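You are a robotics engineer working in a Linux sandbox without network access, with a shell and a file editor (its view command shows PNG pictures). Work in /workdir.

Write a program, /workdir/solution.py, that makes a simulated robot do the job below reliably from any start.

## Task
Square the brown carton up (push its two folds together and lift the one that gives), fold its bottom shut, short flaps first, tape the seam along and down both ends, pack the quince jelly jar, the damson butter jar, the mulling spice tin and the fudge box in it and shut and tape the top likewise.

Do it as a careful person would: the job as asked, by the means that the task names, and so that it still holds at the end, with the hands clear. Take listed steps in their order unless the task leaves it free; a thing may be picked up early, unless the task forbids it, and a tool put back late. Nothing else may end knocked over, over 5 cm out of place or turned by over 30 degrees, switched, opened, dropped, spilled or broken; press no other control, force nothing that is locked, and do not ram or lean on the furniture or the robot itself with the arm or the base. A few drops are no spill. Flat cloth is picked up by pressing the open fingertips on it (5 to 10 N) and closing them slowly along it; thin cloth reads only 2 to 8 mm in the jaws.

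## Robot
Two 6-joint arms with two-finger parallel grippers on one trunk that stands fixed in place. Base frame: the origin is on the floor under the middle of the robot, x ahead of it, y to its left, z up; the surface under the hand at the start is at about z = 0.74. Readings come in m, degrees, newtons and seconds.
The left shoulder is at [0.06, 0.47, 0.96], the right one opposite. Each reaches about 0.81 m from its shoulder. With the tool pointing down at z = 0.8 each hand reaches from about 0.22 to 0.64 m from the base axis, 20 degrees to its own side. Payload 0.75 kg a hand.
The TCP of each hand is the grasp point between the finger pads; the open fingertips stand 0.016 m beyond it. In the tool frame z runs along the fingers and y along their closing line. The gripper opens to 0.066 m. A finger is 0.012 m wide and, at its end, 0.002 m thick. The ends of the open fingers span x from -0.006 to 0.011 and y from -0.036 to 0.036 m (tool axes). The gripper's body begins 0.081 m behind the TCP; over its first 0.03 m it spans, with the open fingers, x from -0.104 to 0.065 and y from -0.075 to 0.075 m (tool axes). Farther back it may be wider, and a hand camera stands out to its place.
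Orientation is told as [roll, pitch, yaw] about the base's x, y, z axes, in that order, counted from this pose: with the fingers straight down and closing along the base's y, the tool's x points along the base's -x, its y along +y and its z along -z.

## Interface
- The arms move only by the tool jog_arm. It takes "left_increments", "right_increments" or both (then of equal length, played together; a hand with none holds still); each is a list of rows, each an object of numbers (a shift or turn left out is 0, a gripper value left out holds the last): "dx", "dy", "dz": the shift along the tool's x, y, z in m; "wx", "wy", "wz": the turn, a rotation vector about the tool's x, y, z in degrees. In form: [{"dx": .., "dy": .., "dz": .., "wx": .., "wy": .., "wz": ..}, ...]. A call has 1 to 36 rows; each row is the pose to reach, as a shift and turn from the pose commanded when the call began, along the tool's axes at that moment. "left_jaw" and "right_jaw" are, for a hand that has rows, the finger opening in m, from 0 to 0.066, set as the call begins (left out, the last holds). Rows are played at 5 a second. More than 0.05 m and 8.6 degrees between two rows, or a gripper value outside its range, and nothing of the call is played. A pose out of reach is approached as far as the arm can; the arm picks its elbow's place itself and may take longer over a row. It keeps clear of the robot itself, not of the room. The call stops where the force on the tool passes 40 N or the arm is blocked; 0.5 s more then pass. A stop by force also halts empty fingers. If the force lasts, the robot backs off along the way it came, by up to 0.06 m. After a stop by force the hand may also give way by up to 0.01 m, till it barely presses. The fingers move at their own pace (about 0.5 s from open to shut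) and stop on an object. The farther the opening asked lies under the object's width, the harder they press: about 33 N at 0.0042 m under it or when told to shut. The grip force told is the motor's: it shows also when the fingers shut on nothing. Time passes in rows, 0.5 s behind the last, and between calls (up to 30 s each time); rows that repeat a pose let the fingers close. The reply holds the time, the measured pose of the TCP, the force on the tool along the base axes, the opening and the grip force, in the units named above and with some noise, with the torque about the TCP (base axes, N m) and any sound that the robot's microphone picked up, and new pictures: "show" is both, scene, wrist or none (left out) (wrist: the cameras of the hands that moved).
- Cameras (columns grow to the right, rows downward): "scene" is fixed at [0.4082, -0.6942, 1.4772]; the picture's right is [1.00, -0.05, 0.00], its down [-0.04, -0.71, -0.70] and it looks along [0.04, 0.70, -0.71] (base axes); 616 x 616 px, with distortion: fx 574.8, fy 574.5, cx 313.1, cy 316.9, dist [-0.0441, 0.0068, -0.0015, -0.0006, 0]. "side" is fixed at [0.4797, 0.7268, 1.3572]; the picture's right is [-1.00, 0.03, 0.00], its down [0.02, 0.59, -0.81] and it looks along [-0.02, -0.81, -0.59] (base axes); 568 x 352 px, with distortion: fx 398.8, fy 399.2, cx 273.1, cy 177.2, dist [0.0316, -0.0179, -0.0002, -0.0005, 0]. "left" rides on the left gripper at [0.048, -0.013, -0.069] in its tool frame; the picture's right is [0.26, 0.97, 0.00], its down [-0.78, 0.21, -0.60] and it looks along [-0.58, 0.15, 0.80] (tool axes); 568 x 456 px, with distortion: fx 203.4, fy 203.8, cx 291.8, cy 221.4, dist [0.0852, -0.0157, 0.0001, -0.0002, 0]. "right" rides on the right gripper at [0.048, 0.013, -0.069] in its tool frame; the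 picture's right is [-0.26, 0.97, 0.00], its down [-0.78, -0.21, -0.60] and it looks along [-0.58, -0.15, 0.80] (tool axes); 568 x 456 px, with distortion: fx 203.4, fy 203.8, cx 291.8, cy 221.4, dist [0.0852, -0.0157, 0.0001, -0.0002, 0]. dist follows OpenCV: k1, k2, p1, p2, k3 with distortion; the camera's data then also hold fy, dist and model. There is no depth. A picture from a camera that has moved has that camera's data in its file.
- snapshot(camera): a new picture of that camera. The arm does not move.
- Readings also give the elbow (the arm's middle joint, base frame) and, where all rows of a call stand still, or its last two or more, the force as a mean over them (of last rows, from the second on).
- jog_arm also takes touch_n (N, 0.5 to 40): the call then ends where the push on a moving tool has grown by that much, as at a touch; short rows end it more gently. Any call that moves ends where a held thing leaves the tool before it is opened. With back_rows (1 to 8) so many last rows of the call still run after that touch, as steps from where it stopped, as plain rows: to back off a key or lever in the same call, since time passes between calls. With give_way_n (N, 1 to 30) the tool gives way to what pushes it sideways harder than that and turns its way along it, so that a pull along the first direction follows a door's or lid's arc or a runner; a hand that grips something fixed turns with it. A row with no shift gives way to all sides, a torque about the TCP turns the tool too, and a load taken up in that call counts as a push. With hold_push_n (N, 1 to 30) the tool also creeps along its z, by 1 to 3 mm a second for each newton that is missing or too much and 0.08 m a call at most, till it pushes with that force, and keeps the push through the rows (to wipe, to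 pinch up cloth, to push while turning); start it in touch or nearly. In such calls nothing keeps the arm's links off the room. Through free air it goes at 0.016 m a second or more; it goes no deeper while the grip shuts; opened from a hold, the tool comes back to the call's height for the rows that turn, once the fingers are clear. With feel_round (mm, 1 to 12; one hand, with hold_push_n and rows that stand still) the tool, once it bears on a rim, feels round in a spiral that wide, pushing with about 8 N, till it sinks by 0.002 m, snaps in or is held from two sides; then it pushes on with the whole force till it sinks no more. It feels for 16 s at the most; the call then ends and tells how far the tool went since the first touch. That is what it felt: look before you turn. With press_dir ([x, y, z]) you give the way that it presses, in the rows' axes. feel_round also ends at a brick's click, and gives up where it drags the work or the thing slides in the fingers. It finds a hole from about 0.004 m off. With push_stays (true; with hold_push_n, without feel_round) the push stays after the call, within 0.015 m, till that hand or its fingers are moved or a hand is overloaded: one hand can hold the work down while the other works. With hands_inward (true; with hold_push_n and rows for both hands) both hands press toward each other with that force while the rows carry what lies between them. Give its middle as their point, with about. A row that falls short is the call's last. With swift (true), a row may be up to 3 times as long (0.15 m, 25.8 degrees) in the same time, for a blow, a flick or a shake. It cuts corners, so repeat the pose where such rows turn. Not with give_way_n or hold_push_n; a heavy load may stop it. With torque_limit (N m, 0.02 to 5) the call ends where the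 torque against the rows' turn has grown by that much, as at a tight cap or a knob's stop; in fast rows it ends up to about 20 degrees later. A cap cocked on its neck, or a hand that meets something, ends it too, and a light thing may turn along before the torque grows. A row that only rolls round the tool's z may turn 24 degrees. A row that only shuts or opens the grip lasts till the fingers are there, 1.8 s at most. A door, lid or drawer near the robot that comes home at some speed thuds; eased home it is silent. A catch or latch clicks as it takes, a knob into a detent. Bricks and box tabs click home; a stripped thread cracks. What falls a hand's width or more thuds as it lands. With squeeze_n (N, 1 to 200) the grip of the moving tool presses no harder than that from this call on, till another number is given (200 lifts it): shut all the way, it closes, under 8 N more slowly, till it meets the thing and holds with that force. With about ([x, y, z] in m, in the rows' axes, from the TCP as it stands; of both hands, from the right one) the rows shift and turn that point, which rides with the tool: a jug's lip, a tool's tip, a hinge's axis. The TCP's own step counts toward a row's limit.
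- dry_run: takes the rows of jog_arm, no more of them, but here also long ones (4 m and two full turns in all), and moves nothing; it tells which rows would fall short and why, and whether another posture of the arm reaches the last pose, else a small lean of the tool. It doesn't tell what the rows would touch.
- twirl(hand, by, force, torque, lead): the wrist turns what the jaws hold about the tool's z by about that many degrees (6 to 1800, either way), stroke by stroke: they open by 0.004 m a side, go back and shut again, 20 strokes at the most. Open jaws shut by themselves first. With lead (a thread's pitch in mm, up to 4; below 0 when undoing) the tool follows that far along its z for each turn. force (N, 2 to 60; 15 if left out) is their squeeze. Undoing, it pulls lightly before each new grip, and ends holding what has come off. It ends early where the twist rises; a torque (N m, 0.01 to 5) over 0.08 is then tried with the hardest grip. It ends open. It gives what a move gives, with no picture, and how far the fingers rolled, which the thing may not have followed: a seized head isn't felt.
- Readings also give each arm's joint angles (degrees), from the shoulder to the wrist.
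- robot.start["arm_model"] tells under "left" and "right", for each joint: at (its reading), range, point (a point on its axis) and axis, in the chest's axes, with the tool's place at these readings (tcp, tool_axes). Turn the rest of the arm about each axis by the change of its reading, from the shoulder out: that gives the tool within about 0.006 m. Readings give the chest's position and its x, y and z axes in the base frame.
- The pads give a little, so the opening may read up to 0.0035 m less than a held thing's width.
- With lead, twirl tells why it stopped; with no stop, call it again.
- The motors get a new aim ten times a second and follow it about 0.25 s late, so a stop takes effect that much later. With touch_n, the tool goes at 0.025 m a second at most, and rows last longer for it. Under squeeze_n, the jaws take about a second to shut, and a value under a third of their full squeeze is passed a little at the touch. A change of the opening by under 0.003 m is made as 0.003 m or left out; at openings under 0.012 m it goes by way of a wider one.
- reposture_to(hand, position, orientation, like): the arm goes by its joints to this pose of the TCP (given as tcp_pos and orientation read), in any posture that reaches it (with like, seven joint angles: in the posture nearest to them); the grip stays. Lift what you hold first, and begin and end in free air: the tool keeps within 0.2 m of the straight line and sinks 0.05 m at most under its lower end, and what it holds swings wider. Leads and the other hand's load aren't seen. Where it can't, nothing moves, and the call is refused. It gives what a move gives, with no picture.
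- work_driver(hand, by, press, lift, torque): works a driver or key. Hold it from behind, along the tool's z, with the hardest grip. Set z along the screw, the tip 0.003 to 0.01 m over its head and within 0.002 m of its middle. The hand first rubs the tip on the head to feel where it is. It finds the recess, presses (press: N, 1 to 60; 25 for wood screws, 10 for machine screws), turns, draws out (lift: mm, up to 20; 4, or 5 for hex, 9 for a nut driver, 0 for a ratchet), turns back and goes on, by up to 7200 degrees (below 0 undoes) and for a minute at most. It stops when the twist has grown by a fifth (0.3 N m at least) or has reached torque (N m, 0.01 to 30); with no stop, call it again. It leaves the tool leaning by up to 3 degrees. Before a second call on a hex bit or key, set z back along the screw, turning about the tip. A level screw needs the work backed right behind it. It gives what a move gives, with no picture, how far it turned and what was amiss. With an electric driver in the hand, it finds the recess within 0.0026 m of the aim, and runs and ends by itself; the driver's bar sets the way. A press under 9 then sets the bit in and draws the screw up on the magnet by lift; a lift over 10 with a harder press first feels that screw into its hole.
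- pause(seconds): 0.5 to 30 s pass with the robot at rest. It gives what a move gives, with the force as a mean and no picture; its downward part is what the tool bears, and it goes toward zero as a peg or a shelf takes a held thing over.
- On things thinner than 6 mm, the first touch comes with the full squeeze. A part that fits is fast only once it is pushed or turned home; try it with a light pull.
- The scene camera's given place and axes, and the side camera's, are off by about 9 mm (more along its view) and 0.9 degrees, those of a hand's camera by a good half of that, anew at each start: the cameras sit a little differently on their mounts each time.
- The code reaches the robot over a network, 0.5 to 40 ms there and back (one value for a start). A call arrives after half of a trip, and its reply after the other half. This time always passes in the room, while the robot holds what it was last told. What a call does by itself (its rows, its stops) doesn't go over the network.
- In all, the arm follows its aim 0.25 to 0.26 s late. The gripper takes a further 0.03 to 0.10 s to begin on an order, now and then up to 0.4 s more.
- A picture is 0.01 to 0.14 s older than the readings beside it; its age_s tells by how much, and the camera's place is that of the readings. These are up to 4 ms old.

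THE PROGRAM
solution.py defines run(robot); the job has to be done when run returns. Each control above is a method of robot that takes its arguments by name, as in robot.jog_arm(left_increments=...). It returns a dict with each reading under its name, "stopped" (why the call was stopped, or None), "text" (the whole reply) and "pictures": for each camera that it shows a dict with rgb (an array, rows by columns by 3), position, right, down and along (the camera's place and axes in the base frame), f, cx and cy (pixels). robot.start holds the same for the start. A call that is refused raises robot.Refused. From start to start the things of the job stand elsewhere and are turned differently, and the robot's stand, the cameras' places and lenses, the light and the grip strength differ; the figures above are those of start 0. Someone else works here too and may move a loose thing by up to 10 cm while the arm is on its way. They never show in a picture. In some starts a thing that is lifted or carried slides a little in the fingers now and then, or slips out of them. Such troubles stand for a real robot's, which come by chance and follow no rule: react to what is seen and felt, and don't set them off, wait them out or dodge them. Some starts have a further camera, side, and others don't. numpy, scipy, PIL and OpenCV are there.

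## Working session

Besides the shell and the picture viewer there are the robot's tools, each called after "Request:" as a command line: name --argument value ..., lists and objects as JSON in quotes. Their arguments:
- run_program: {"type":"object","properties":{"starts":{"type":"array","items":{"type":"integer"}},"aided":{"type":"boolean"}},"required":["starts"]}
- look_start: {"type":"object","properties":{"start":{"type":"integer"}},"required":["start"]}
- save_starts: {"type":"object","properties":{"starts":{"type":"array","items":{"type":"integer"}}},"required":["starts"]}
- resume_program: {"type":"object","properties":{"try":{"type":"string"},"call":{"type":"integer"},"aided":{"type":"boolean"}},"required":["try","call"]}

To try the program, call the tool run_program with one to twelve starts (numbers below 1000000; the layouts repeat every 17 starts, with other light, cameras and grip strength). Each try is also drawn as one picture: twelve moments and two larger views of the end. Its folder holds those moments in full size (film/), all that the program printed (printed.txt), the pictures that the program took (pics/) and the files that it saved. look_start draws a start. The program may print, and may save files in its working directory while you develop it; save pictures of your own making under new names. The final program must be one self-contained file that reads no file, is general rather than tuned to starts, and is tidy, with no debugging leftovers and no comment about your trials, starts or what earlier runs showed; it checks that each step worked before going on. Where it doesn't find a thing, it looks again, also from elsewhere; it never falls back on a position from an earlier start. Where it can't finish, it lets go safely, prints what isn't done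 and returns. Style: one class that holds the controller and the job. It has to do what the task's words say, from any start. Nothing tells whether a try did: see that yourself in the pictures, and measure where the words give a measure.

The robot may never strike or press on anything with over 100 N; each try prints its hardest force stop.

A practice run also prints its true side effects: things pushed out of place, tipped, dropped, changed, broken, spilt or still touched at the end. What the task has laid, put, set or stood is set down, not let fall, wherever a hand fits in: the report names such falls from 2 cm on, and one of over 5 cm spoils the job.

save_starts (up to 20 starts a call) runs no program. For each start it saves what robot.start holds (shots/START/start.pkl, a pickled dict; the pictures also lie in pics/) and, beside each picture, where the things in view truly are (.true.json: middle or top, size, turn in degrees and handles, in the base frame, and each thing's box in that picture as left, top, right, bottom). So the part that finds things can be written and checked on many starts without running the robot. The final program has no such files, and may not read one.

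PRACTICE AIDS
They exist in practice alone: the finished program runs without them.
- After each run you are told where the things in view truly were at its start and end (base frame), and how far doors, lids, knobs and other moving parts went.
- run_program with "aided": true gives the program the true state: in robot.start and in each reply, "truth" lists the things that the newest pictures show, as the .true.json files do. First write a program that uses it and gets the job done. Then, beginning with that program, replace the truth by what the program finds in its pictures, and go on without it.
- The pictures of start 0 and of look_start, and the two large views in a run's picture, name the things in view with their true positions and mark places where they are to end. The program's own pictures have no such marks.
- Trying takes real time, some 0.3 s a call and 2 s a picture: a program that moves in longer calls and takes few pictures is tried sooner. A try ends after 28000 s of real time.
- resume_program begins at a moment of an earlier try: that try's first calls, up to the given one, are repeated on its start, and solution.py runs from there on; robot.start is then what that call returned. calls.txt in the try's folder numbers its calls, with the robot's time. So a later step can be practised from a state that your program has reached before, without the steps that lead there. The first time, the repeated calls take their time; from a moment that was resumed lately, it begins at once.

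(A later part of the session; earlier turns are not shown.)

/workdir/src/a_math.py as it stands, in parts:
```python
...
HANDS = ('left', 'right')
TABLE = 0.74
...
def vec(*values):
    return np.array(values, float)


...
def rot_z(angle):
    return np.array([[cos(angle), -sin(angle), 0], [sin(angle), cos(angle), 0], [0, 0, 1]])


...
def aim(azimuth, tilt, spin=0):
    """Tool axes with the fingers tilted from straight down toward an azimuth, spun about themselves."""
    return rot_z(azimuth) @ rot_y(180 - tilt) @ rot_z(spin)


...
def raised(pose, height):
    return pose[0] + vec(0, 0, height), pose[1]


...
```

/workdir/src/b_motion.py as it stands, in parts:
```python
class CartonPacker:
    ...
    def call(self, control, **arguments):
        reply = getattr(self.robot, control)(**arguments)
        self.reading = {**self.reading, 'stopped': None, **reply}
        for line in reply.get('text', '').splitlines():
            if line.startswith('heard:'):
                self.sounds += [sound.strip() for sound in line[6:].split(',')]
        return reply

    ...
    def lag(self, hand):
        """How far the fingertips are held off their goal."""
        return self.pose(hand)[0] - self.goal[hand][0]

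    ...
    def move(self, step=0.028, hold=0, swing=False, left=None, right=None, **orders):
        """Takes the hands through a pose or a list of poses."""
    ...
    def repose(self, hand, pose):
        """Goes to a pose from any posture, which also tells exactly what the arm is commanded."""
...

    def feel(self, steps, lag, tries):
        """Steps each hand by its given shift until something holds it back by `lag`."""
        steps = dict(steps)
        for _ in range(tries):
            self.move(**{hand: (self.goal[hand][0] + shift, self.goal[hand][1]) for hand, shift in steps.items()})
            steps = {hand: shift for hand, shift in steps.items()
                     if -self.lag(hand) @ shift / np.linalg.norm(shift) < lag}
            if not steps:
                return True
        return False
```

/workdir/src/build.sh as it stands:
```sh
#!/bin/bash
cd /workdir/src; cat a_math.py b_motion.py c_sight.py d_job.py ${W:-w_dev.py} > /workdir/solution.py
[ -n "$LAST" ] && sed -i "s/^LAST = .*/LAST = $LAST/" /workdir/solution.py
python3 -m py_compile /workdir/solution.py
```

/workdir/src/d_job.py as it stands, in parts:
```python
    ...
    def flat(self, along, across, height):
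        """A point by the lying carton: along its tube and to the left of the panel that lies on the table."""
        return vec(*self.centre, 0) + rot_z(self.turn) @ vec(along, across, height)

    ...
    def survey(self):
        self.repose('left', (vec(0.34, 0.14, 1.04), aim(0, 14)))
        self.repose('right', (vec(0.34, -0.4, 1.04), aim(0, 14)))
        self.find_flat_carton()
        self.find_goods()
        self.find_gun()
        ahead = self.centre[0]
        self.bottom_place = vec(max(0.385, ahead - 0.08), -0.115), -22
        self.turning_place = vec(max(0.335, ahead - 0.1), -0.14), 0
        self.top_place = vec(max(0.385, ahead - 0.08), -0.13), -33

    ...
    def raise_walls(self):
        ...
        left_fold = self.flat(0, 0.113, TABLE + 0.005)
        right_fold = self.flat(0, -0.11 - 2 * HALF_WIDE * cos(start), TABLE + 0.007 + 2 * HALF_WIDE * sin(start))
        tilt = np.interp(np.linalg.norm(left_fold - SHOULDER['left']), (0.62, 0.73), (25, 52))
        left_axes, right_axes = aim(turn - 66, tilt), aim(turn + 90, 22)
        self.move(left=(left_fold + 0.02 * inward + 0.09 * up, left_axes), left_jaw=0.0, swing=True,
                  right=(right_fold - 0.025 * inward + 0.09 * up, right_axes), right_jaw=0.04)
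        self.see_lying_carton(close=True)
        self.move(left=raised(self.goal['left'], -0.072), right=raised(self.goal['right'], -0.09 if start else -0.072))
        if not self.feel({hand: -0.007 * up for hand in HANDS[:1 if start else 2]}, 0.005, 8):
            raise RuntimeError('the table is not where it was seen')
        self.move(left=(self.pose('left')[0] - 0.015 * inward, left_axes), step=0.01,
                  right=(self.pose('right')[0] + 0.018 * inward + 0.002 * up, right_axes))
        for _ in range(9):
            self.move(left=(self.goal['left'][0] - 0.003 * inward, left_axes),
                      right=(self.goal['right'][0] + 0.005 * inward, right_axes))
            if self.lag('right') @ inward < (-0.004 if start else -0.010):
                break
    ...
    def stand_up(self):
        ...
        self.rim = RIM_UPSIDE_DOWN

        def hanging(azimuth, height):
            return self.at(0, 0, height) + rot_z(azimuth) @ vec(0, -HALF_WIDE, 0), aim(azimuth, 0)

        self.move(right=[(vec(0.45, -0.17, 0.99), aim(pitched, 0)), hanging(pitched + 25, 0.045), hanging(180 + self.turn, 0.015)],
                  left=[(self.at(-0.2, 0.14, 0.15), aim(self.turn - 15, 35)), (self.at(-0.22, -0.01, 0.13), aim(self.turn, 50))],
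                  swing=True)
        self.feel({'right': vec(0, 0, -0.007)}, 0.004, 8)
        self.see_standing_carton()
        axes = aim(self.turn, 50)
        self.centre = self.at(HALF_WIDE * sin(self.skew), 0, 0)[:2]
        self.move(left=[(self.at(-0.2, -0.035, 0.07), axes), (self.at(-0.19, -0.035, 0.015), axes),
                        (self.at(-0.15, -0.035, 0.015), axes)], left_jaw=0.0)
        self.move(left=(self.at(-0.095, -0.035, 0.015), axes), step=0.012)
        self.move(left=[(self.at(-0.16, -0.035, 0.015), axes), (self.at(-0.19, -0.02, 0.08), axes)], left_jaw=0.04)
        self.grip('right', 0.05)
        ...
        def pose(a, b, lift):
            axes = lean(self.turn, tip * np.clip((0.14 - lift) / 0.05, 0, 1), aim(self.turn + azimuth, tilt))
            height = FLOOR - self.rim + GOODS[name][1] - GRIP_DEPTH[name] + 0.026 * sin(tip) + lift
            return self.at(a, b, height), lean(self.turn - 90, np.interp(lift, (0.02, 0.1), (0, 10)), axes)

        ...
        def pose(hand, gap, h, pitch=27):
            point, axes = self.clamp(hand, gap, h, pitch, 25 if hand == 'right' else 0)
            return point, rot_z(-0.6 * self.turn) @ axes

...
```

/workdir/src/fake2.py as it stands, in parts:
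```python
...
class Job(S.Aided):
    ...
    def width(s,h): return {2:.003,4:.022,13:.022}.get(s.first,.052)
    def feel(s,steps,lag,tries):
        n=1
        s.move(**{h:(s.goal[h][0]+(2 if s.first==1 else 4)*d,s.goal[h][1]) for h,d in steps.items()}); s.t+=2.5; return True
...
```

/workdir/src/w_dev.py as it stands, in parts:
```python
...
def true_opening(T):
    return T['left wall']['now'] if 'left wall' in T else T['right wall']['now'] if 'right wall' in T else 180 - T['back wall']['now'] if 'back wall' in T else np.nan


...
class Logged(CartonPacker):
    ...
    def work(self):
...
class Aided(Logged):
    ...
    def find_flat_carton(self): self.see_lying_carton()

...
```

```bash
cd /workdir; cat dev/sq.py; for r in 011_start4 012_start1 016_start4 018_start4 018_start1; do echo == $r; head -24 runs/$r/out.txt | cut -c1-230; done
```

```text
def square(b,top=130,dwell=2):
    fake='Fake' in str(b.r)
    cx,cy=cxy(b); yl=cy+.113; yr=cy-.263
    RL,RR=aim(-90,22),aim(90,22)
    b.post('left',*tip((cx,yl+.03,.79),RL)); b.post('right',*tip((cx,yr-.03,.79),RR))
    z=b.feel(left=tip((cx,yl+.025,.76),RL),right=tip((cx,yr-.025,.76),RR),left_jaw=.04,right_jaw=.04) if not fake else dict(left=.745,right=.745)
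    L=lambda dy,dz,R=RL: tip((cx,yl+dy,z['left']+dz),R)
    Rr=lambda a,c,s=0: tip((cx,cy-.11+s-(.153-c)*cs(a),z['right']+.002+(.153-c)*sn(a)),RR)
    b.go(left=[L(.02,0),L(-.003,-.001)],right=[Rr(0,-.02),Rr(0,.0)],step=.01)
    c=0
    for i in range(8):
        c+=.006; b.go(right=Rr(0,c),tag=f'c={c:.3f}')
        if b.err('right')[1]<-.010: break
    for a in (9,14,18,22,25):
        b.go(right=Rr(a,c),step=.008,tag=f'a={a}')
        if wang(b)>5: break
        c+=.003
    b.go(right=[Rr(a,.008) for a in range(a+5,46,5)],step=.012,tag='45')
    def Rw(a):
        if a>90: return Rr(a,.027)
        p,R=Rr(a,.008); return (p-V(0,0,np.interp(a,(45,90),(0,.019))),R)
    b.go(right=[Rw(a) for a in range(50,91,4)],left=L(-.002,.002,aim(-90,55)),step=.012,tag='90')
    for t in range(100,top+1,10): b.go(right=[Rw(a) for a in (t-5,t)],step=.012,tag=f'{t}')
    b.pause(dwell)
    b.go(right=[Rw(a) for a in range(top-10,49,-10)]+[(Rw(50)[0]+V(0,-.05,.04),RR)],tag='release')
    b.go(left=[tip((cx,cy+.16,.87),aim(-90,50)),tip((cx-.07,cy+.3,.98),aim(-70,30))],step=.04,tag='left away')
== 011_start4
=== variant 0
[1] post t=2.4 W=6  C[0.37, -0.04, 0.742] yaw -90.0 tilt 0 bb=0 bt=0 bw=178 fb=0 ft=0 lb=0 lt=0 lw=2 
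   l p=[0.372 0.106 0.82 ] e=[2 0 2] er=[-0.1 -0.3 -0.3] F=[5 0 5] w=0.066 g=0 q=[ 39  27 109  55  33 -96]
[2] post t=5.2 W=12  C[0.37, -0.04, 0.742] yaw -90.0 tilt 0 bb=0 bt=0 bw=178 fb=0 ft=0 lb=0 lt=0 lw=2 G[0.427, -0.459, 0.769] yaw 17.0 tilt 0 
   r p=[ 0.371 -0.333  0.817] e=[ 1  1 -1] er=[-0.3  0.1  0. ] F=[13  3 -5] w=0.066 g=0 q=[  10   14  128   39   40 -111]
[3]  t=6.7 W=16  C[0.37, -0.04, 0.742] yaw -90.0 tilt 0 bb=0 bt=0 bw=178 fb=0 ft=0 lb=0 lt=0 lw=2 G[0.427, -0.459, 0.769] yaw 17.0 tilt 0 
   l p=[0.37  0.101 0.761] e=[0 0 5] er=[-0.3 -0.5  0. ] F=[-10  12  14] w=0.0492 g=0 q=[  40   36  108   69   28 -111]
   r p=[ 0.37  -0.331  0.763] e=[ 0 -3  7] er=[ 0.2 -0.5  0.3] F=[-13 -12  28] w=0.0423 g=6 q=[  10   24  129   50   33 -125]
[4]  t=7.6 W=18 stopped in row 2 (right hand): the force on the tool passed its limit at 59 N (the readings are from after the stop); the commanded pose is now the measured one C[0.37, -0.04, 0.742] yaw -90.0 tilt 0 bb=0 bt=0 bw=1
   l p=[0.374 0.095 0.761] e=[ 4 14  5] er=[-0.6 -1.  -0.1] F=[ 11 -13  -4] w=0.0504 g=1 q=[  40   37  107   68   28 -111]
   r p=[ 0.37  -0.331  0.763] e=[  0 -42   7] er=[ 0.3 -0.5  0.5] F=[ 6 -1  3] w=0.043 g=1 q=[  10   24  129   50   33 -125]
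   > stops so far: 1, the hardest at 59 N
   > stopped in row 2 (right hand): the force on the tool passed its limit at 59 N (the readings are from after the stop); the commanded pose is now the measured one
[5] a=3 t=8.9 W=21  C[0.37, -0.04, 0.742] yaw -90.0 tilt 0 bb=0 bt=0 bw=178 fb=0 ft=0 lb=0 lt=0 lw=2 G[0.427, -0.459, 0.769] yaw 17.0 tilt 0 
   l p=[0.374 0.096 0.761] e=[1 1 0] er=[-0.  -0.1  0.2] F=[ 7 -5 -6] w=0.0499 g=0 q=[  40   37  107   69   28 -111]
   r p=[ 0.372 -0.29   0.78 ] e=[ 2 -1  2] er=[ 0.1 -0.9  0.2] F=[-1 -1 -8] w=0.0426 g=0 q=[  17   22  127   48   32 -115]
   > stops so far: 1, the hardest at 59 N
[6] a=7 t=10.0 W=23  C[0.37, -0.04, 0.742] yaw -90.0 tilt 0 bb=0 bt=0 bw=178 fb=0 ft=0 lb=0 lt=0 lw=2 G[0.427, -0.459, 0.769] yaw 17.0 tilt 0 
   l p=[0.374 0.096 0.761] e=[1 1 0] er=[-0.  -0.1  0.3] F=[ 6 -4 -4] w=0.0499 g=0 q=[  40   37  107   69   28 -111]
   r p=[ 0.373 -0.287  0.807] e=[3 1 3] er=[ 0.  -0.9 -0. ] F=[ -3  -1 -10] w=0.0426 g=0 q=[  18   17  126   43   36 -108]
   > stops so far: 1, the hardest at 59 N
[7] a=12 t=11.2 W=25  C[0.37, -0.04, 0.742] yaw -90.0 tilt 0 bb=0 bt=0 bw=178 fb=0 ft=0 lb=0 lt=0 lw=2 G[0.427, -0.459, 0.769] yaw 17.0 tilt 0 
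   l p=[0.374 0.096 0.761] e=[1 1 0] er=[-0.  -0.1  0.3] F=[ 5 -4 -4] w=0.0499 g=0 q=[  40   37  107   69   28 -111]
   r p=[ 0.372 -0.282  0.838] e=[2 0 2] er=[-0.1 -0.9  0.1] F=[-2 -1 -9] w=0.0426 g=0 q=[  18   12  125   38   40 -101]
== 012_start1
=== variant 0
[1] post t=1.8 W=5  C[0.42, -0.14, 0.742] yaw -90.0 tilt 0 bb=0 bt=0 bw=178 fb=0 ft=0 lb=0 lt=0 lw=2 rw=2 
   l p=[0.419 0.011 0.816] e=[-1  0  2] er=[ 0.1  0.1 -0.2] F=[-13  13   3] w=0.066 g=0 q=[45 43 77 32 43 25]
[2] post t=4.7 W=14  C[0.42, -0.14, 0.742] yaw -90.0 tilt 0 bb=0 bt=0 bw=178 lb=0 lt=0 lw=2 rb=-0 rt=-0 rw=2 G[0.472, -0.578, 0.769] yaw 21.0 tilt 0 
   r p=[ 0.421 -0.439  0.816] e=[1 0 1] er=[-0.2 -0.1  0.2] F=[4 0 6] w=0.066 g=0 q=[  -7   20  117   29   49 -118]
[3]  t=5.8 W=17  C[0.42, -0.14, 0.742] yaw -90.0 tilt 0 bb=0 bt=0 bw=178 lb=0 lt=0 lw=2 rb=-0 rt=-0 rw=2 G[0.472, -0.578, 0.769] yaw 21.0 tilt 0 
   l p=[0.422 0.009 0.792] e=[ 2 -2  3] er=[-0.3 -0.2 -0. ] F=[-1  1  5] w=0.0 g=25 q=[45 46 76 34 40 22]
   r p=[ 0.422 -0.44   0.791] e=[ 2 -1  1] er=[ 0.1 -0.3 -0.2] F=[ 4 -1  5] w=0.0401 g=0 q=[  -7   24  117   32   46 -121]
[4] touch t=6.9 W=21 stopped in row 3 (left hand): the force on the tool changed by as much as was asked; the commanded pose now lies on the row's line, as far along as the tool got C[0.42, -0.14, 0.742] yaw -90.0 tilt 0 bb=0 bt=0
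   l p=[0.42  0.011 0.784] e=[ 0  5 40] er=[ 0.2  0.4 -0.1] F=[-2  1 -3] w=0.0 g=25 q=[45 47 76 34 40 22]
   > stopped in row 3 (left hand): the force on the tool changed by as much as was asked; the commanded pose now lies on the row's line, as far along as the tool got
[5] touch t=8.0 W=24 stopped in row 3 (right hand): the force on the tool changed by as much as was asked; the commanded pose now lies on the row's line, as far along as the tool got C[0.42, -0.14, 0.742] yaw -90.0 tilt 0 bb=0 bt=
   r p=[ 0.421 -0.44   0.787] e=[ 1 -6 42] er=[ 0.1 -0.3 -0.1] F=[-1  1 -3] w=0.0401 g=0 q=[  -7   24  118   32   45 -121]
   > stopped in row 3 (right hand): the force on the tool changed by as much as was asked; the commanded pose now lies on the row's line, as far along as the tool got
{'left': np.float64(0.769843593539449), 'right': np.float64(0.7720650583269314)}
[6]  t=9.3 W=28  C[0.42, -0.14, 0.742] yaw -90.0 tilt 0 bw=178 fb=0 ft=0 lb=0 lt=0 lw=2 rb=-0 rt=-0 rw=2 G[0.472, -0.578, 0.769] yaw 21.0 tilt 0 
   l p=[ 0.423 -0.028  0.8  ] e=[ 3 -3 17] er=[-0.9 -1.2 -0. ] F=[-13  16   4] w=0.0 g=26 q=[48 50 67 30 42 29]
   r p=[ 0.425 -0.422  0.797] e=[ 5 -1  8] er=[-0.2 -1.   0.1] F=[13 -3 -6] w=0.0401 g=0 q=[  -4   23  118   32   45 -118]
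[7] c=-0.006 t=10.1 W=30  C[0.42, -0.14, 0.742] yaw -90.0 tilt 0 bt=0 bw=178 fb=0 ft=0 lb=0 lt=0 lw=2 rb=-0 rt=-0 rw=2 
   l p=[ 0.424 -0.028  0.8  ] e=[ 4 -3 17] er=[-0.9 -1.3 -0. ] F=[-14  17   3] w=0.0 g=26 q=[48 50 67 30 42 29]
   r p=[ 0.425 -0.416  0.797] e=[ 5 -1  8] er=[-0.2 -1.   0.1] F=[12 -1 -7] w=0.0401 g=0 q=[  -3   23  118   32   45 -117]
[8] c=0.000 t=10.9 W=33  C[0.42, -0.14, 0.742] yaw -90.0 tilt 0 bt=0 bw=178 fb=0 ft=0 lb=0 lt=0 lw=2 rb=-0 rt=-0 rw=2 
   l p=[ 0.424 -0.028  0.8  ] e=[ 4 -3 17] er=[-0.9 -1.3 -0. ] F=[-12  15   4] w=0.0 g=25 q=[48 50 67 30 42 29]
   r p=[ 0.425 -0.41   0.797] e=[ 5 -1  8] er=[-0.3 -1.  -0. ] F=[12 -2 -6] w=0.0401 g=0 q=[  -2   23  118   32   44 -117]
== 016_start4
[1] post t=2.1 W=5  C[0.37, -0.04, 0.742] yaw -90.0 tilt 0 bb=0 bt=0 bw=178 lw=2 G[0.427, -0.459, 0.769] yaw 17.0 tilt 0 
   r p=[ 0.387 -0.488  0.892] e=[ 1  0 -1] er=[-0.2  0.3  0. ] F=[16 -1 -1] w=0.066 g=0 q=[ -3   3 120   0  57 -20]
[3] post t=4.2 W=12  C[0.37, -0.04, 0.742] yaw -90.0 tilt 0 bb=0 bt=0 bw=178 fb=0 ft=0 lb=0 lt=0 lw=2 rw=2 G[0.427, -0.459, 0.769] yaw 17.0 tilt 0 
   l p=[ 0.369 -0.02   0.835] e=[0 0 2] er=[-0.1 -0.3 -0.1] F=[1 0 5] w=0.066 g=0 q=[ 51  37  90  50  28 -74]
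[4]  t=6.5 W=22  C[0.375, -0.046, 0.742] yaw -90.0 tilt 0 bb=0 bt=0 bw=178 fb=0 ft=0 lb=0 lt=0 lw=2 G[0.427, -0.459, 0.769] yaw 17.0 tilt 0 
   l p=[ 0.371 -0.026  0.771] e=[ 2 -6 14] er=[-1.2 -0.9 -0.4] F=[-10  13  15] w=0.0653 g=0 q=[ 51  45  89  66  24 -92]
   r p=[ 0.389 -0.489  0.764] e=[ 3 -1  1] er=[ 0.1 -0.3 -0. ] F=[4 0 5] w=0.0451 g=0 q=[ -3  22 126   0  32 -20]
[5] jaw 0.0 t=8.0 W=29  C[0.375, -0.046, 0.742] yaw -90.0 tilt 0 bb=0 bt=0 bw=178 fb=0 ft=0 lb=0 lt=0 lw=2 G[0.427, -0.457, 0.769] yaw 17.0 tilt 0 
   r p=[ 0.389 -0.489  0.763] e=[ 3 -1  0] er=[ 0.1 -0.2 -0.1] F=[0 1 7] w=0.0225 g=24 q=[ -3  22 126   0  32 -20]
[6] lift t=10.3 W=40  C[0.376, -0.047, 0.742] yaw -90.0 tilt 0 bb=0 bt=0 bw=178 fb=0 ft=0 lb=0 lt=0 lw=2 rw=2 G[0.421, -0.467, 0.926] yaw 14.0 tilt 40 
   r p=[ 0.385 -0.491  0.955] e=[-1 -3 -8] er=[-0.2  1.2  0.2] F=[  0  -1 -13] w=0.0219 g=22 q=[ -4  -2 113   0  70 -21]
[7] carry t=16.1 W=69  C[0.376, -0.047, 0.742] yaw -90.0 tilt 0 bb=0 bt=0 bw=178 fb=0 ft=0 lb=0 lt=0 lw=2 G[0.445, -0.106, 0.951] yaw 76.0 tilt 121 
   r p=[ 0.442 -0.145  1.01 ] e=[-2 -1 -7] er=[-1.   0.7  0.3] F=[-14  -6  -1] w=0.0219 g=22 q=[ 18  24 107 101  76  33]
[9] near t=17.0 W=74  C[0.376, -0.047, 0.742] yaw -90.0 tilt 0 bb=0 bt=0 bw=178 fb=0 ft=0 lb=0 lt=0 lw=2 G[0.453, -0.11, 0.938] yaw 79.0 tilt 123 
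   r p=[ 0.451 -0.152  0.994] e=[ 8 -8 23] er=[ 2.3 -0.4 -1.3] F=[  5 -11  20] w=0.0223 g=24 q=[ 17  28 107 105  79  28]
[11] down t=17.8 W=78  C[0.376, -0.047, 0.742] yaw -90.0 tilt 0 bb=0 bt=0 bw=178 fb=0 ft=0 lb=0 lt=0 lw=2 G[0.454, -0.111, 0.935] yaw 80.0 tilt 124 
   r p=[ 0.453 -0.154  0.991] e=[ 10 -10  30] er=[ 2.9 -0.2 -1.7] F=[ -2 -16  26] w=0.0223 g=24 q=[ 17  28 107 106  79  27]
[12] down t=18.5 W=81  C[0.376, -0.047, 0.742] yaw -90.0 tilt 0 bb=0 bt=0 bw=178 fb=0 ft=0 lb=0 lt=0 lw=2 G[0.456, -0.113, 0.933] yaw 80.0 tilt 125 
   r p=[ 0.456 -0.156  0.988] e=[ 12 -13  35] er=[ 3.4 -0.6 -2.1] F=[ -3 -17  29] w=0.0228 g=24 q=[ 16  29 107 106  80  26]
[13] down t=19.2 W=84  C[0.376, -0.047, 0.742] yaw -90.0 tilt 0 bb=0 bt=0 bw=178 fb=0 ft=0 lb=0 lt=0 lw=2 G[0.458, -0.114, 0.931] yaw 82.0 tilt 126 
   r p=[ 0.458 -0.158  0.984] e=[ 15 -14  38] er=[ 3.7 -1.4 -2.8] F=[-11 -23  31] w=0.0235 g=24 q=[ 16  30 107 107  80  24]
[15] roll t=21.1 W=94  C[0.377, -0.046, 0.742] yaw -90.0 tilt 0 bb=0 bt=0 bw=178 fb=0 ft=0 lb=0 lt=0 lw=2 G[0.424, -0.12, 0.927] yaw 62.0 tilt 123 
   r p=[ 0.419 -0.156  0.972] e=[ 15 -12  24] er=[ 2.5 -3.7 -2.6] F=[ 12 -10   6] w=0.0232 g=24 q=[ 18  26 116 108  80  16]
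[17] roll t=23.5 W=107  C[0.377, -0.047, 0.742] yaw -91.0 tilt 0 bb=0 bt=0 bw=178 fb=0 ft=0 lb=0 lt=0 lw=2 G[0.363, -0.112, 0.899] yaw 68.0 tilt 122 
== 018_start4
[1] post t=2.8 W=7  C[0.37, -0.04, 0.742] yaw -90.0 tilt 0 bb=0 bt=0 bw=178 lw=2 G[0.427, -0.459, 0.769] yaw 17.0 tilt 0 
   r p=[ 0.395 -0.486  0.862] e=[ 2  1 -1] er=[0.  0.1 0.3] F=[14 -4 -4] w=0.066 g=0 q=[ -13   -2  146   78   18 -102]
[2]  t=4.7 W=14 stopped in row 7 (right hand): the force on the tool passed its limit at 46 N (the readings are from after the stop); the commanded pose is now the measured one C[0.37, -0.04, 0.742] yaw -90.0 tilt 0 bb=0 bt=0 bw=1
   r p=[ 0.41  -0.488  0.806] e=[16 -2 43] er=[-1.  -4.5  1.3] F=[10 -2 -6] w=0.0451 g=0 q=[ -13   13  147  131   25 -160]
   > stops so far: 1, the hardest at 46 N
   > stopped in row 7 (right hand): the force on the tool passed its limit at 46 N (the readings are from after the stop); the commanded pose is now the measured one
[3] jaw 0.0 t=6.0 W=18  C[0.37, -0.04, 0.742] yaw -90.0 tilt 0 bb=0 bt=0 bw=178 ft=0 lw=2 rt=-0 rw=2 G[0.445, -0.452, 0.769] yaw 14.0 tilt 0 
   r p=[ 0.41  -0.489  0.807] e=[ 0 -1  1] er=[-0.4 -0.1 -0.1] F=[ 4 -1 -1] w=0.0 g=19 q=[ -13   13  147  132   25 -161]
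   > stops so far: 1, the hardest at 46 N
[4] lift t=7.7 W=25  C[0.37, -0.04, 0.742] yaw -90.0 tilt 0 bb=0 bt=0 bw=178 lw=2 rt=-0 rw=2 G[0.445, -0.452, 0.769] yaw 14.0 tilt 0 
   r p=[ 0.389 -0.487  0.915] e=[-5  0  2] er=[-0.3  0.4 -0.7] F=[ 0  1 -9] w=0.0 g=19 q=[-13 -14 143  44  24 -66]
   > stops so far: 1, the hardest at 46 N
[5] post t=10.7 W=32  C[0.37, -0.04, 0.742] yaw -90.0 tilt 0 bb=0 bt=0 bw=178 fb=0 ft=0 lb=0 lt=0 lw=2 rw=2 G[0.445, -0.452, 0.769] yaw 14.0 tilt 0 
   l p=[ 0.3   -0.041  0.852] e=[ 0 -1  2] er=[-0.1  0.3  0.1] F=[0 0 4] w=0.066 g=0 q=[  71   31  106 -121   20  135]
   > stops so far: 1, the hardest at 46 N
[6] carry t=13.7 W=40  C[0.37, -0.04, 0.742] yaw -90.0 tilt 0 bb=0 bt=0 bw=178 fb=0 ft=0 lb=0 lt=0 lw=2 rw=2 G[0.445, -0.452, 0.769] yaw 14.0 tilt 0 
   r p=[ 0.423 -0.409  0.973] e=[   7 -179  -24] er=[-89.7   3.   79.2] F=[ 0 -6 -4] w=0.0 g=19 q=[  8 -18 145 120   2 -70]
   > right hand out of reach, approached as far as the arm can: row 11 (row 11: the arm can't take that pose from this posture; short by 0.011 m and 5.0 degrees)
   > stops so far: 1, the hardest at 46 N
[8] down 0.015 t=14.7 W=45  C[0.37, -0.04, 0.742] yaw -90.0 tilt 0 bb=0 bt=0 bw=178 fb=0 ft=0 lb=0 lt=0 lw=2 rw=2 G[0.445, -0.452, 0.769] yaw 14.0 tilt 0 
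   r p=[ 0.455 -0.437  0.975] e=[  39 -207   14] er=[-91.7   1.9  76.9] F=[-12   2   0] w=0.0 g=19 q=[  1 -13 141 124   9 -78]
   > stops so far: 1, the hardest at 46 N
[9] down 0.005 t=15.6 W=47  C[0.37, -0.04, 0.742] yaw -90.0 tilt 0 bb=0 bt=0 bw=178 fb=0 ft=0 lb=0 lt=0 lw=2 rw=2 G[0.445, -0.452, 0.769] yaw 14.0 tilt 0 
   r p=[ 0.462 -0.444  0.974] e=[  46 -214   22] er=[-91.8   1.9  77. ] F=[-11   3  -1] w=0.0 g=19 q=[ -1 -11 140 119  11 -75]
== 018_start1
[1] post t=2.1 W=5  C[0.42, -0.14, 0.742] yaw -90.0 tilt 0 bb=0 bt=0 bw=178 fb=0 ft=0 lb=0 lt=0 lw=2 rw=2 
   l p=[0.42  0.009 0.807] e=[-1  0  2] er=[ 0.   0.  -0.1] F=[-13  14   3] w=0.066 g=0 q=[ 47  46  70  20  49 -54]
[2] post t=5.1 W=13  C[0.42, -0.14, 0.742] yaw -90.0 tilt 0 bb=0 bt=0 bw=178 lb=0 lt=0 lw=2 rb=-0 rt=-0 rw=2 G[0.472, -0.578, 0.769] yaw 21.0 tilt 0 
   r p=[ 0.421 -0.439  0.805] e=[1 0 1] er=[-0.1  0.1  0. ] F=[3 0 6] w=0.066 g=0 q=[  -7   22  117   30   48 -118]
[3] over t=6.0 W=16  C[0.42, -0.14, 0.742] yaw -90.0 tilt 0 bb=0 bt=0 bw=178 lb=0 lt=0 lw=2 rb=-0 rt=-0 rw=2 G[0.472, -0.578, 0.769] yaw 21.0 tilt 0 
   l p=[0.422 0.005 0.776] e=[2 1 2] er=[0.1 0.1 0.1] F=[-13  14   4] w=0.0401 g=0 q=[ 47  50  68  20  47 -55]
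   r p=[ 0.422 -0.435  0.776] e=[ 2 -1  1] er=[ 0.1 -0.5 -0.1] F=[ 5 -1  6] w=0.0401 g=0 q=[  -6   26  118   33   43 -122]
[4] feel t=6.7 W=18  C[0.42, -0.14, 0.742] yaw -90.0 tilt 0 bb=0 bt=0 bw=178 lb=0 lt=0 lw=2 rb=-0 rt=-0 rw=2 G[0.472, -0.578, 0.769] yaw 21.0 tilt 0 
   l p=[0.422 0.004 0.77 ] e=[2 0 2] er=[ 0. -0.  0.] F=[-10  11   5] w=0.0401 g=0 q=[ 47  51  68  21  46 -55]
   r p=[ 0.421 -0.434  0.768] e=[1 0 0] er=[ 0.  -0.2  0. ] F=[ 0 -1  4] w=0.0401 g=0 q=[  -6   27  118   34   42 -123]
[5] feel t=7.5 W=20  C[0.42, -0.14, 0.742] yaw -90.0 tilt 0 bb=0 bt=0 bw=178 lb=0 lt=0 lw=2 rb=-0 rt=-0 rw=2 G[0.472, -0.578, 0.769] yaw 21.0 tilt 0 
   l p=[0.422 0.004 0.763] e=[2 0 2] er=[ 0. -0.  0.] F=[-10  11   5] w=0.0401 g=0 q=[ 47  52  68  21  46 -56]
   r p=[ 0.42  -0.434  0.762] e=[0 0 1] er=[ 0.1 -0.1  0.1] F=[ 0 -1  5] w=0.0401 g=0 q=[  -6   28  118   34   42 -124]
[6] feel t=8.2 W=22  C[0.42, -0.14, 0.742] yaw -90.0 tilt 0 bb=0 bt=0 bw=178 lb=0 lt=0 lw=2 rb=-0 rt=-0 rw=2 G[0.472, -0.578, 0.769] yaw 21.0 tilt 0 
   l p=[0.422 0.003 0.76 ] e=[ 2 -1  6] er=[-0.1 -0.1  0. ] F=[-13  16  10] w=0.0396 g=0 q=[ 47  52  68  21  45 -56]
   r p=[ 0.421 -0.434  0.76 ] e=[1 0 7] er=[ 0.2 -0.2 -0.1] F=[-11  -1  19] w=0.0408 g=2 q=[  -6   29  118   35   41 -124]
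felt {'left': np.float64(0.7453), 'right': np.float64(0.7456)}
[7]  t=9.5 W=25  C[0.42, -0.14, 0.742] yaw -90.0 tilt 0 bb=0 bt=0 bw=178 ft=0 lb=0 lt=0 lw=2 rb=-0 rt=-0 rw=2 
   l p=[ 0.421 -0.024  0.761] e=[1 1 2] er=[-0.2 -0.2  0.1] F=[-14  18   4] w=0.0401 g=0 q=[ 49  56  60  19  48 -52]
   r p=[ 0.421 -0.41   0.762] e=[ 1 -1 -1] er=[ 0.1 -0.1 -0. ] F=[12 -2 -8] w=0.0401 g=0 q=[  -2   28  118   36   40 -121]
[8] c=0.006 t=10.2 W=28  C[0.42, -0.138, 0.742] yaw -90.0 tilt 0 bb=0 bt=0 bw=178 ft=0 lb=0 lt=0 lw=2 rb=-0 rt=-0 rw=2 
   r p=[ 0.421 -0.407  0.762] e=[ 1 -4 -1] er=[-0.1 -0.1 -0.5] F=[11 -4 -8] w=0.0401 g=0 q=[  -2   28  118   36   40 -120]
[9] c=0.012 t=10.9 W=32  C[0.419, -0.137, 0.742] yaw -90.0 tilt 0 bb=0 bt=0 bw=178 ft=0 lb=0 lt=0 lw=2 rb=-0 rt=-0 rw=2 
   r p=[ 0.422 -0.406  0.761] e=[ 2 -9 -1] er=[-0.3 -0.1 -1.1] F=[ 8 -9 -6] w=0.0401 g=0 q=[  -2   28  118   36   39 -119]
```

```bash
cd /workdir/runs; for r in 013_start1 014_start1 018_start1 020_start1 020_start4 021_start1 021_start4 022_start1 019_start1 019_start4; do echo == $r; grep -A2 -E "\] (c=|a=|45|90)" $r/out.txt | grep -v '^--' | grep -v '>' | sed -E 's/ (bb|bt|bw|fb|ft|lb|lt|rb|rt|rw)=-?[0-9]+//g; s/G\[.*//; s/ q=.*//; s/ er=\[[^]]*\]//; s/W=[0-9]+//; s/ w=.*//' | paste -s -d' ' | sed 's/ \[\([0-9]*\)\] /\n[\1] /g' | head -12 | cut -c1-200; done | head -90
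```

```text
== 013_start1
[10] c=-0.006 t=11.5   C[0.42, -0.142, 0.742] yaw -90.0 tilt 0 lw=2     l p=[ 0.422 -0.025  0.757] e=[2 0 2] F=[-14  15   6]    r p=[ 0.422 -0.416  0.762] e=[ 2 -1  0] F=[10 -2 -7]
[11] c=0.000 t=12.2   C[0.42, -0.142, 0.742] yaw -90.0 tilt 0 lw=2     l p=[ 0.422 -0.025  0.757] e=[2 0 2] F=[-11  13   5]    r p=[ 0.421 -0.41   0.761] e=[ 1 -2 -1] F=[13 -3 -8]
[12] c=0.006 t=12.9   C[0.421, -0.141, 0.742] yaw -89.0 tilt 0 lw=2     l p=[ 0.422 -0.025  0.757] e=[2 0 2] F=[-12  15   6]    r p=[ 0.422 -0.409  0.761] e=[ 2 -6 -1] F=[11 -7 -8]
[13] c=0.012 t=13.7   C[0.422, -0.14, 0.742] yaw -89.0 tilt 0 lw=2     l p=[ 0.422 -0.024  0.757] e=[2 1 2] F=[-11  14   9]    r p=[ 0.422 -0.408  0.761] e=[  2 -11  -1] F=[  9 -12  -7]
[16] c=0.017 t=16.2   C[0.422, -0.139, 0.747] yaw -90.0 tilt 3 lw=2     l p=[ 0.423 -0.023  0.757] e=[3 2 2] F=[-5 10  7]    r p=[ 0.422 -0.406  0.776] e=[  2 -14  -3] F=[  8 -14  -8]
[17] c=0.022 t=16.9   C[0.423, -0.138, 0.747] yaw -90.0 tilt 3 lw=2     l p=[ 0.424 -0.022  0.757] e=[4 3 2] F=[-6 12 12]    r p=[ 0.422 -0.405  0.778] e=[  2 -18  -4] F=[  7 -18  -8]
[18] c=0.027 t=17.7   C[0.424, -0.137, 0.748] yaw -90.0 tilt 3 lw=2     l p=[ 0.425 -0.021  0.757] e=[5 4 1] F=[-6 14 10]    r p=[ 0.423 -0.403  0.781] e=[  3 -21  -4] F=[  4 -21  -8]
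[19] c=0.032 t=18.4   C[0.425, -0.135, 0.749] yaw -90.0 tilt 4 lw=2     l p=[ 0.426 -0.02   0.757] e=[6 5 2] F=[-6 15 10]    r p=[ 0.422 -0.401  0.784] e=[  3 -24  -4] F=[ -2 -23  -9]
[20] c=0.037 t=19.1   C[0.426, -0.134, 0.75] yaw -90.0 tilt 4 lw=2     l p=[ 0.428 -0.018  0.757] e=[8 7 2] F=[-6 16 13]    r p=[ 0.423 -0.4    0.787] e=[  3 -28  -4] F=[ -4 -26  -7]
[29] c=-0.006 t=29.6   C[0.44, -0.11, 0.742] yaw -82.0 tilt 0 lw=2     l p=[0.426 0.006 0.756] e=[2 1 2] F=[-13  14   4]    r p=[ 0.426 -0.385  0.758] e=[ 1 -1 -1] F=[-2 -1 -4]
[30] c=0.000 t=30.3   C[0.44, -0.11, 0.742] yaw -82.0 tilt 0 lw=2     l p=[0.426 0.006 0.756] e=[2 1 2] F=[-12  13   5]    r p=[ 0.426 -0.382  0.758] e=[ 1 -4 -1] F=[-3 -4 -4]
[31] c=0.006 t=31.3   C[0.441, -0.11, 0.742] yaw -82.0 tilt 0 lw=2     l p=[0.427 0.006 0.756] e=[2 1 2] F=[-11  14   8]    r p=[ 0.428 -0.381  0.758] e=[ 3 -9 -1] F=[-2 -9 -3]
== 014_start1
[9] c=0.000 t=11.1   C[0.42, -0.14, 0.742] yaw -90.0 tilt 0 lw=2     r p=[ 0.42  -0.41   0.762] e=[ 0 -1 -1] F=[10  0 -7]
[10] c=0.006 t=11.8   C[0.419, -0.138, 0.742] yaw -90.0 tilt 0 lw=2     r p=[ 0.421 -0.406  0.762] e=[ 1 -4 -1] F=[12 -4 -8]
[11] c=0.012 t=12.5   C[0.42, -0.137, 0.742] yaw -90.0 tilt 0 lw=2     r p=[ 0.422 -0.405  0.762] e=[ 2 -8 -1] F=[10 -7 -7]
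[12] c=0.018 t=13.2   C[0.42, -0.135, 0.742] yaw -91.0 tilt 0 lw=2     r p=[ 0.423 -0.403  0.762] e=[  3 -12   0] F=[ 11 -12  -8]
[13] a=5 t=14.2   C[0.42, -0.134, 0.744] yaw -91.0 tilt 1 lw=2     r p=[ 0.422 -0.402  0.772] e=[  2 -11  -3] F=[ 10 -11  -9]
[14] a=10 t=15.1   C[0.42, -0.133, 0.747] yaw -91.0 tilt 3 lw=2     r p=[ 0.422 -0.4    0.782] e=[  2 -15  -3] F=[  4 -12  -9]
[15] a=14 t=16.0   C[0.421, -0.132, 0.742] yaw -91.0 tilt 0 lw=12     r p=[ 0.42  -0.397  0.79 ] e=[  1 -16  -3] F=[ -1 -15  -7]
[16] 55 t=19.7   C[0.421, -0.134, 0.743] yaw -91.0 tilt 0 lw=52 
== 018_start1
[8] c=0.006 t=10.2   C[0.42, -0.138, 0.742] yaw -90.0 tilt 0 lw=2     r p=[ 0.421 -0.407  0.762] e=[ 1 -4 -1] F=[11 -4 -8]
[9] c=0.012 t=10.9   C[0.419, -0.137, 0.742] yaw -90.0 tilt 0 lw=2     r p=[ 0.422 -0.406  0.761] e=[ 2 -9 -1] F=[ 8 -9 -6]
[10] c=0.018 t=11.6   C[0.42, -0.136, 0.742] yaw -91.0 tilt 0 lw=2     r p=[ 0.423 -0.404  0.761] e=[  3 -13  -1] F=[  8 -13  -7]
[11] a=9 t=12.8   C[0.419, -0.134, 0.746] yaw -91.0 tilt 2 lw=2     r p=[ 0.421 -0.402  0.78 ] e=[  1 -13  -3] F=[  4 -12  -9]
[12] a=14 t=13.7   C[0.42, -0.133, 0.742] yaw -91.0 tilt 0 lw=12     r p=[ 0.42  -0.398  0.792] e=[  1 -14  -3] F=[  5 -12  -6]
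[13] 45 t=16.6   C[0.42, -0.134, 0.745] yaw -91.0 tilt 1 lw=39     r p=[ 0.421 -0.366  0.863] e=[ 1 -6 -1] F=[-1 -5 -8]
[14] 90 t=19.5   C[0.419, -0.14, 0.746] yaw -90.0 tilt 2 lw=93     l p=[ 0.425 -0.011  0.757] e=[5 4 0] F=[2 0 3]    r p=[ 0.422 -0.258  0.911] e=[ 2 -2  3] F=[-10  -7   4]
== 020_start1
[8] c=0.006 t=10.3   C[0.42, -0.138, 0.742] yaw -90.0 tilt 0 lw=2     r p=[ 0.422 -0.407  0.761] e=[ 2 -4 -1] F=[12 -6 -8]
[9] c=0.012 t=11.0   C[0.42, -0.137, 0.742] yaw -90.0 tilt 0 lw=2     r p=[ 0.423 -0.405  0.761] e=[ 3 -8 -1] F=[12 -9 -6]
[10] c=0.018 t=11.8   C[0.42, -0.135, 0.742] yaw -91.0 tilt 0 lw=2     r p=[ 0.423 -0.403  0.761] e=[  3 -12  -1] F=[  8 -12  -7]
[11] a=9 t=12.9   C[0.42, -0.134, 0.747] yaw -91.0 tilt 3 lw=2     r p=[ 0.422 -0.402  0.781] e=[  2 -12  -2] F=[  9 -12  -9]
[12] a=14 t=13.8   C[0.42, -0.134, 0.742] yaw -91.0 tilt 0 lw=12     r p=[ 0.42  -0.398  0.79 ] e=[  0 -14  -3] F=[  2 -13  -7]
[13] 45 t=16.7   C[0.421, -0.135, 0.743] yaw -91.0 tilt 0 lw=41     r p=[ 0.421 -0.365  0.861] e=[ 1 -5 -1] F=[-2 -5 -8]
[14] 90 t=19.6   C[0.422, -0.137, 0.746] yaw -91.0 tilt 2 lw=94     l p=[ 0.429 -0.007  0.753] e=[ 9  9 -3] F=[3 4 5]    r p=[ 0.424 -0.251  0.911] e=[ 5  5 23] F=[-14  -6  23]
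== 020_start4

== 021_start1
[8] c=0.006 t=10.3   C[0.419, -0.138, 0.742] yaw -90.0 tilt 0 lw=2     r p=[ 0.421 -0.406  0.762] e=[ 1 -3 -1] F=[ 8 -3 -7]
[9] c=0.012 t=11.1   C[0.419, -0.137, 0.742] yaw -90.0 tilt 0 lw=2     r p=[ 0.422 -0.405  0.762] e=[ 2 -8 -1] F=[ 5 -8 -7]
[10] c=0.018 t=11.8   C[0.419, -0.135, 0.742] yaw -91.0 tilt 0 lw=2     r p=[ 0.422 -0.403  0.762] e=[  2 -12  -1] F=[  5 -12  -7]
[11] a=9 t=12.9   C[0.419, -0.134, 0.743] yaw -91.0 tilt 1 lw=7     r p=[ 0.421 -0.401  0.781] e=[  1 -12  -3] F=[  7 -11  -9]
[12] 45 t=16.2   C[0.419, -0.136, 0.744] yaw -91.0 tilt 1 lw=41     r p=[ 0.421 -0.366  0.862] e=[ 1 -6 -1] F=[-2 -5 -8]
[13] 90 t=19.1   C[0.418, -0.141, 0.746] yaw -91.0 tilt 2 lw=94     l p=[ 0.425 -0.011  0.754] e=[ 5  5 -2] F=[3 0 3]    r p=[ 0.422 -0.256  0.91 ] e=[3 0 8] F=[-10  -5   9]
== 021_start4

== 022_start1
[44] 90 t=78.8   C[0.449, -0.019, 0.866] yaw -177.0 tilt 90 lw=82     r p=[ 0.308 -0.093  0.94 ] e=[-1  3 10] F=[1 4 6]
== 019_start1
[8] c=0.006 t=10.2   C[0.419, -0.138, 0.742] yaw -90.0 tilt 0 lw=2     r p=[ 0.421 -0.406  0.762] e=[ 1 -3 -1] F=[ 7 -4 -7]
[9] c=0.012 t=10.9   C[0.419, -0.137, 0.742] yaw -90.0 tilt 0 lw=2     r p=[ 0.422 -0.405  0.762] e=[ 2 -8 -1] F=[ 9 -8 -8]
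[10] c=0.018 t=11.6   C[0.419, -0.135, 0.742] yaw -91.0 tilt 0 lw=2     r p=[ 0.423 -0.404  0.762] e=[  3 -13  -1] F=[  9 -13  -6]
[11] a=9 t=12.8   C[0.418, -0.135, 0.743] yaw -91.0 tilt 1 lw=7     r p=[ 0.421 -0.401  0.78 ] e=[  1 -12  -3] F=[  4 -12  -8]
[12] 45 t=16.1   C[0.419, -0.136, 0.743] yaw -91.0 tilt 1 lw=42     r p=[ 0.421 -0.366  0.862] e=[ 1 -5 -1] F=[-2 -5 -9]
[13] 90 t=19.0   C[0.418, -0.139, 0.746] yaw -91.0 tilt 2 lw=92     l p=[ 0.425 -0.01   0.757] e=[ 5  5 -1] F=[2 2 3]    r p=[ 0.422 -0.258  0.91 ] e=[ 2 -2  3] F=[-10  -7   4]
== 019_start4
```

```bash
cd /workdir/src; python3 - <<'E'
s=open('b_motion.py').read()
old=s[s.index("    def feel(self"):]
new='''    def feel(self, steps, tries):
        """Steps each hand by its given shift until it no longer follows."""
        steps = dict(steps)
        for _ in range(tries):
            before = {hand: self.lag(hand) for hand in steps}
            self.move(**{hand: (self.goal[hand][0] + shift, self.goal[hand][1]) for hand, shift in steps.items()})
            steps = {hand: shift for hand, shift in steps.items()
                     if (before[hand] - self.lag(hand)) @ shift < 0.5 * shift @ shift
                     or -self.lag(hand) @ shift < 0.003 * np.linalg.norm(shift)}
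            if not steps:
                return True
        return False
'''
s=s.replace(old,new); open('b_motion.py','w').write(s)
s=open('d_job.py').read()
s=s.replace("self.feel({hand: -0.007 * up for hand in HANDS[:1 if start else 2]}, 0.005, 8)","self.feel({hand: -0.004 * up for hand in HANDS[:1 if start else 2]}, 12)")
s=s.replace("self.feel({'right': vec(0, 0, -0.007)}, 0.004, 8)","self.feel({'right': vec(0, 0, -0.005)}, 10)")
old=s[s.index("        self.repose('left', (vec(0.34, 0.14"):s.index("        self.find_flat_carton()")]
s=s.replace(old,"""        self.move(left=(vec(0.34, 0.14, 1.04), aim(0, 14)), right=(vec(0.34, -0.4, 1.04), aim(0, 14)), swing=True)
        for hand in HANDS:
            self.repose(hand, self.goal[hand])
""")
open('d_job.py','w').write(s)
E
sed -i 's/def feel(s,steps,lag,tries)/def feel(s,steps,tries)/' fake2.py
cat > x_pop.py <<'E'


class Pop(Aided):
    def quick(self):
        self.call('snapshot', camera='right'); c = self.T['brown carton']
        self.centre, self.turn, self.opening = np.array(c['centre'][:2]), c['yaw'] + 90, true_opening(self.T)

    def trial(self, lt, ls, ldz, rt, rdz, rj=0.0):
        self.quick(); turn = self.turn; along, inward, up = rot_z(turn).T; th0 = self.opening
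        lf, rf = self.flat(0, 0.113, TABLE), self.flat(0, -0.263, TABLE)
        la, ra = aim(turn - 70, lt, ls), aim(turn + 90, rt)
        self.move(left=(lf + 0.022 * inward + 0.03 * up, la), right=(rf - 0.022 * inward + 0.03 * up, ra), left_jaw=0.0, right_jaw=rj, swing=True)
        self.move(left=raised(self.goal['left'], -0.014), right=raised(self.goal['right'], -0.014))
        self.feel({h: -0.004 * up for h in HANDS}, 12)
        zl, zr = self.pose('left')[0][2], self.pose('right')[0][2]
        self.move(left=(self.pose('left')[0] - 0.010 * inward + ldz * up / 1000, la), right=(self.pose('right')[0] + 0.010 * inward + rdz * up / 1000, ra), step=0.01)
        for _ in range(12):
            self.move(left=(self.goal['left'][0] - 0.004 * inward, la), right=(self.goal['right'][0] + 0.004 * inward, ra))
            if self.lag('right') @ inward < -0.010: break
        dl, dr = self.pose('left')[0][2] - zl, self.pose('right')[0][2] - zr
        p = self.goal['right'][0]; res = []
        for k in (0.015, 0.03):
            self.move(right=(p + k * up + k * 0.1 * inward, ra), step=0.008)
            res.append((true_opening(self.T), self.T['brown carton']['tilt'], round(1000 * self.lag('right') @ inward)))
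        print(f'L t{lt} s{ls} dz{ldz} ({dl*1000:.1f})  R t{rt} dz{rdz} ({dr*1000:.1f}) j{rj} th0={th0} z={zl:.4f},{zr:.4f}', res)
        self.move(right=[(p, ra), (p - 0.03 * inward, ra), (p - 0.03 * inward + 0.02 * up, ra)], step=0.012)
        self.move(left=(self.goal['left'][0] + 0.02 * inward + 0.02 * up, la))

    def square_up(self):
        for rdz in (0, 2, 4, 6): self.trial(45, 0, 0, 27, rdz)
        for ldz in (0, 2): self.trial(33, 90, ldz, 27, -1)
        self.trial(30, 0, -1, 27, -1)
        for rdz in (1, 3, 5): self.trial(33, 90, 1, 27, rdz)


def run(robot):
    Pop(robot).work()
E
W="w_dev.py x_pop.py" LAST=1 bash build.sh
```

```text
(no output)
```

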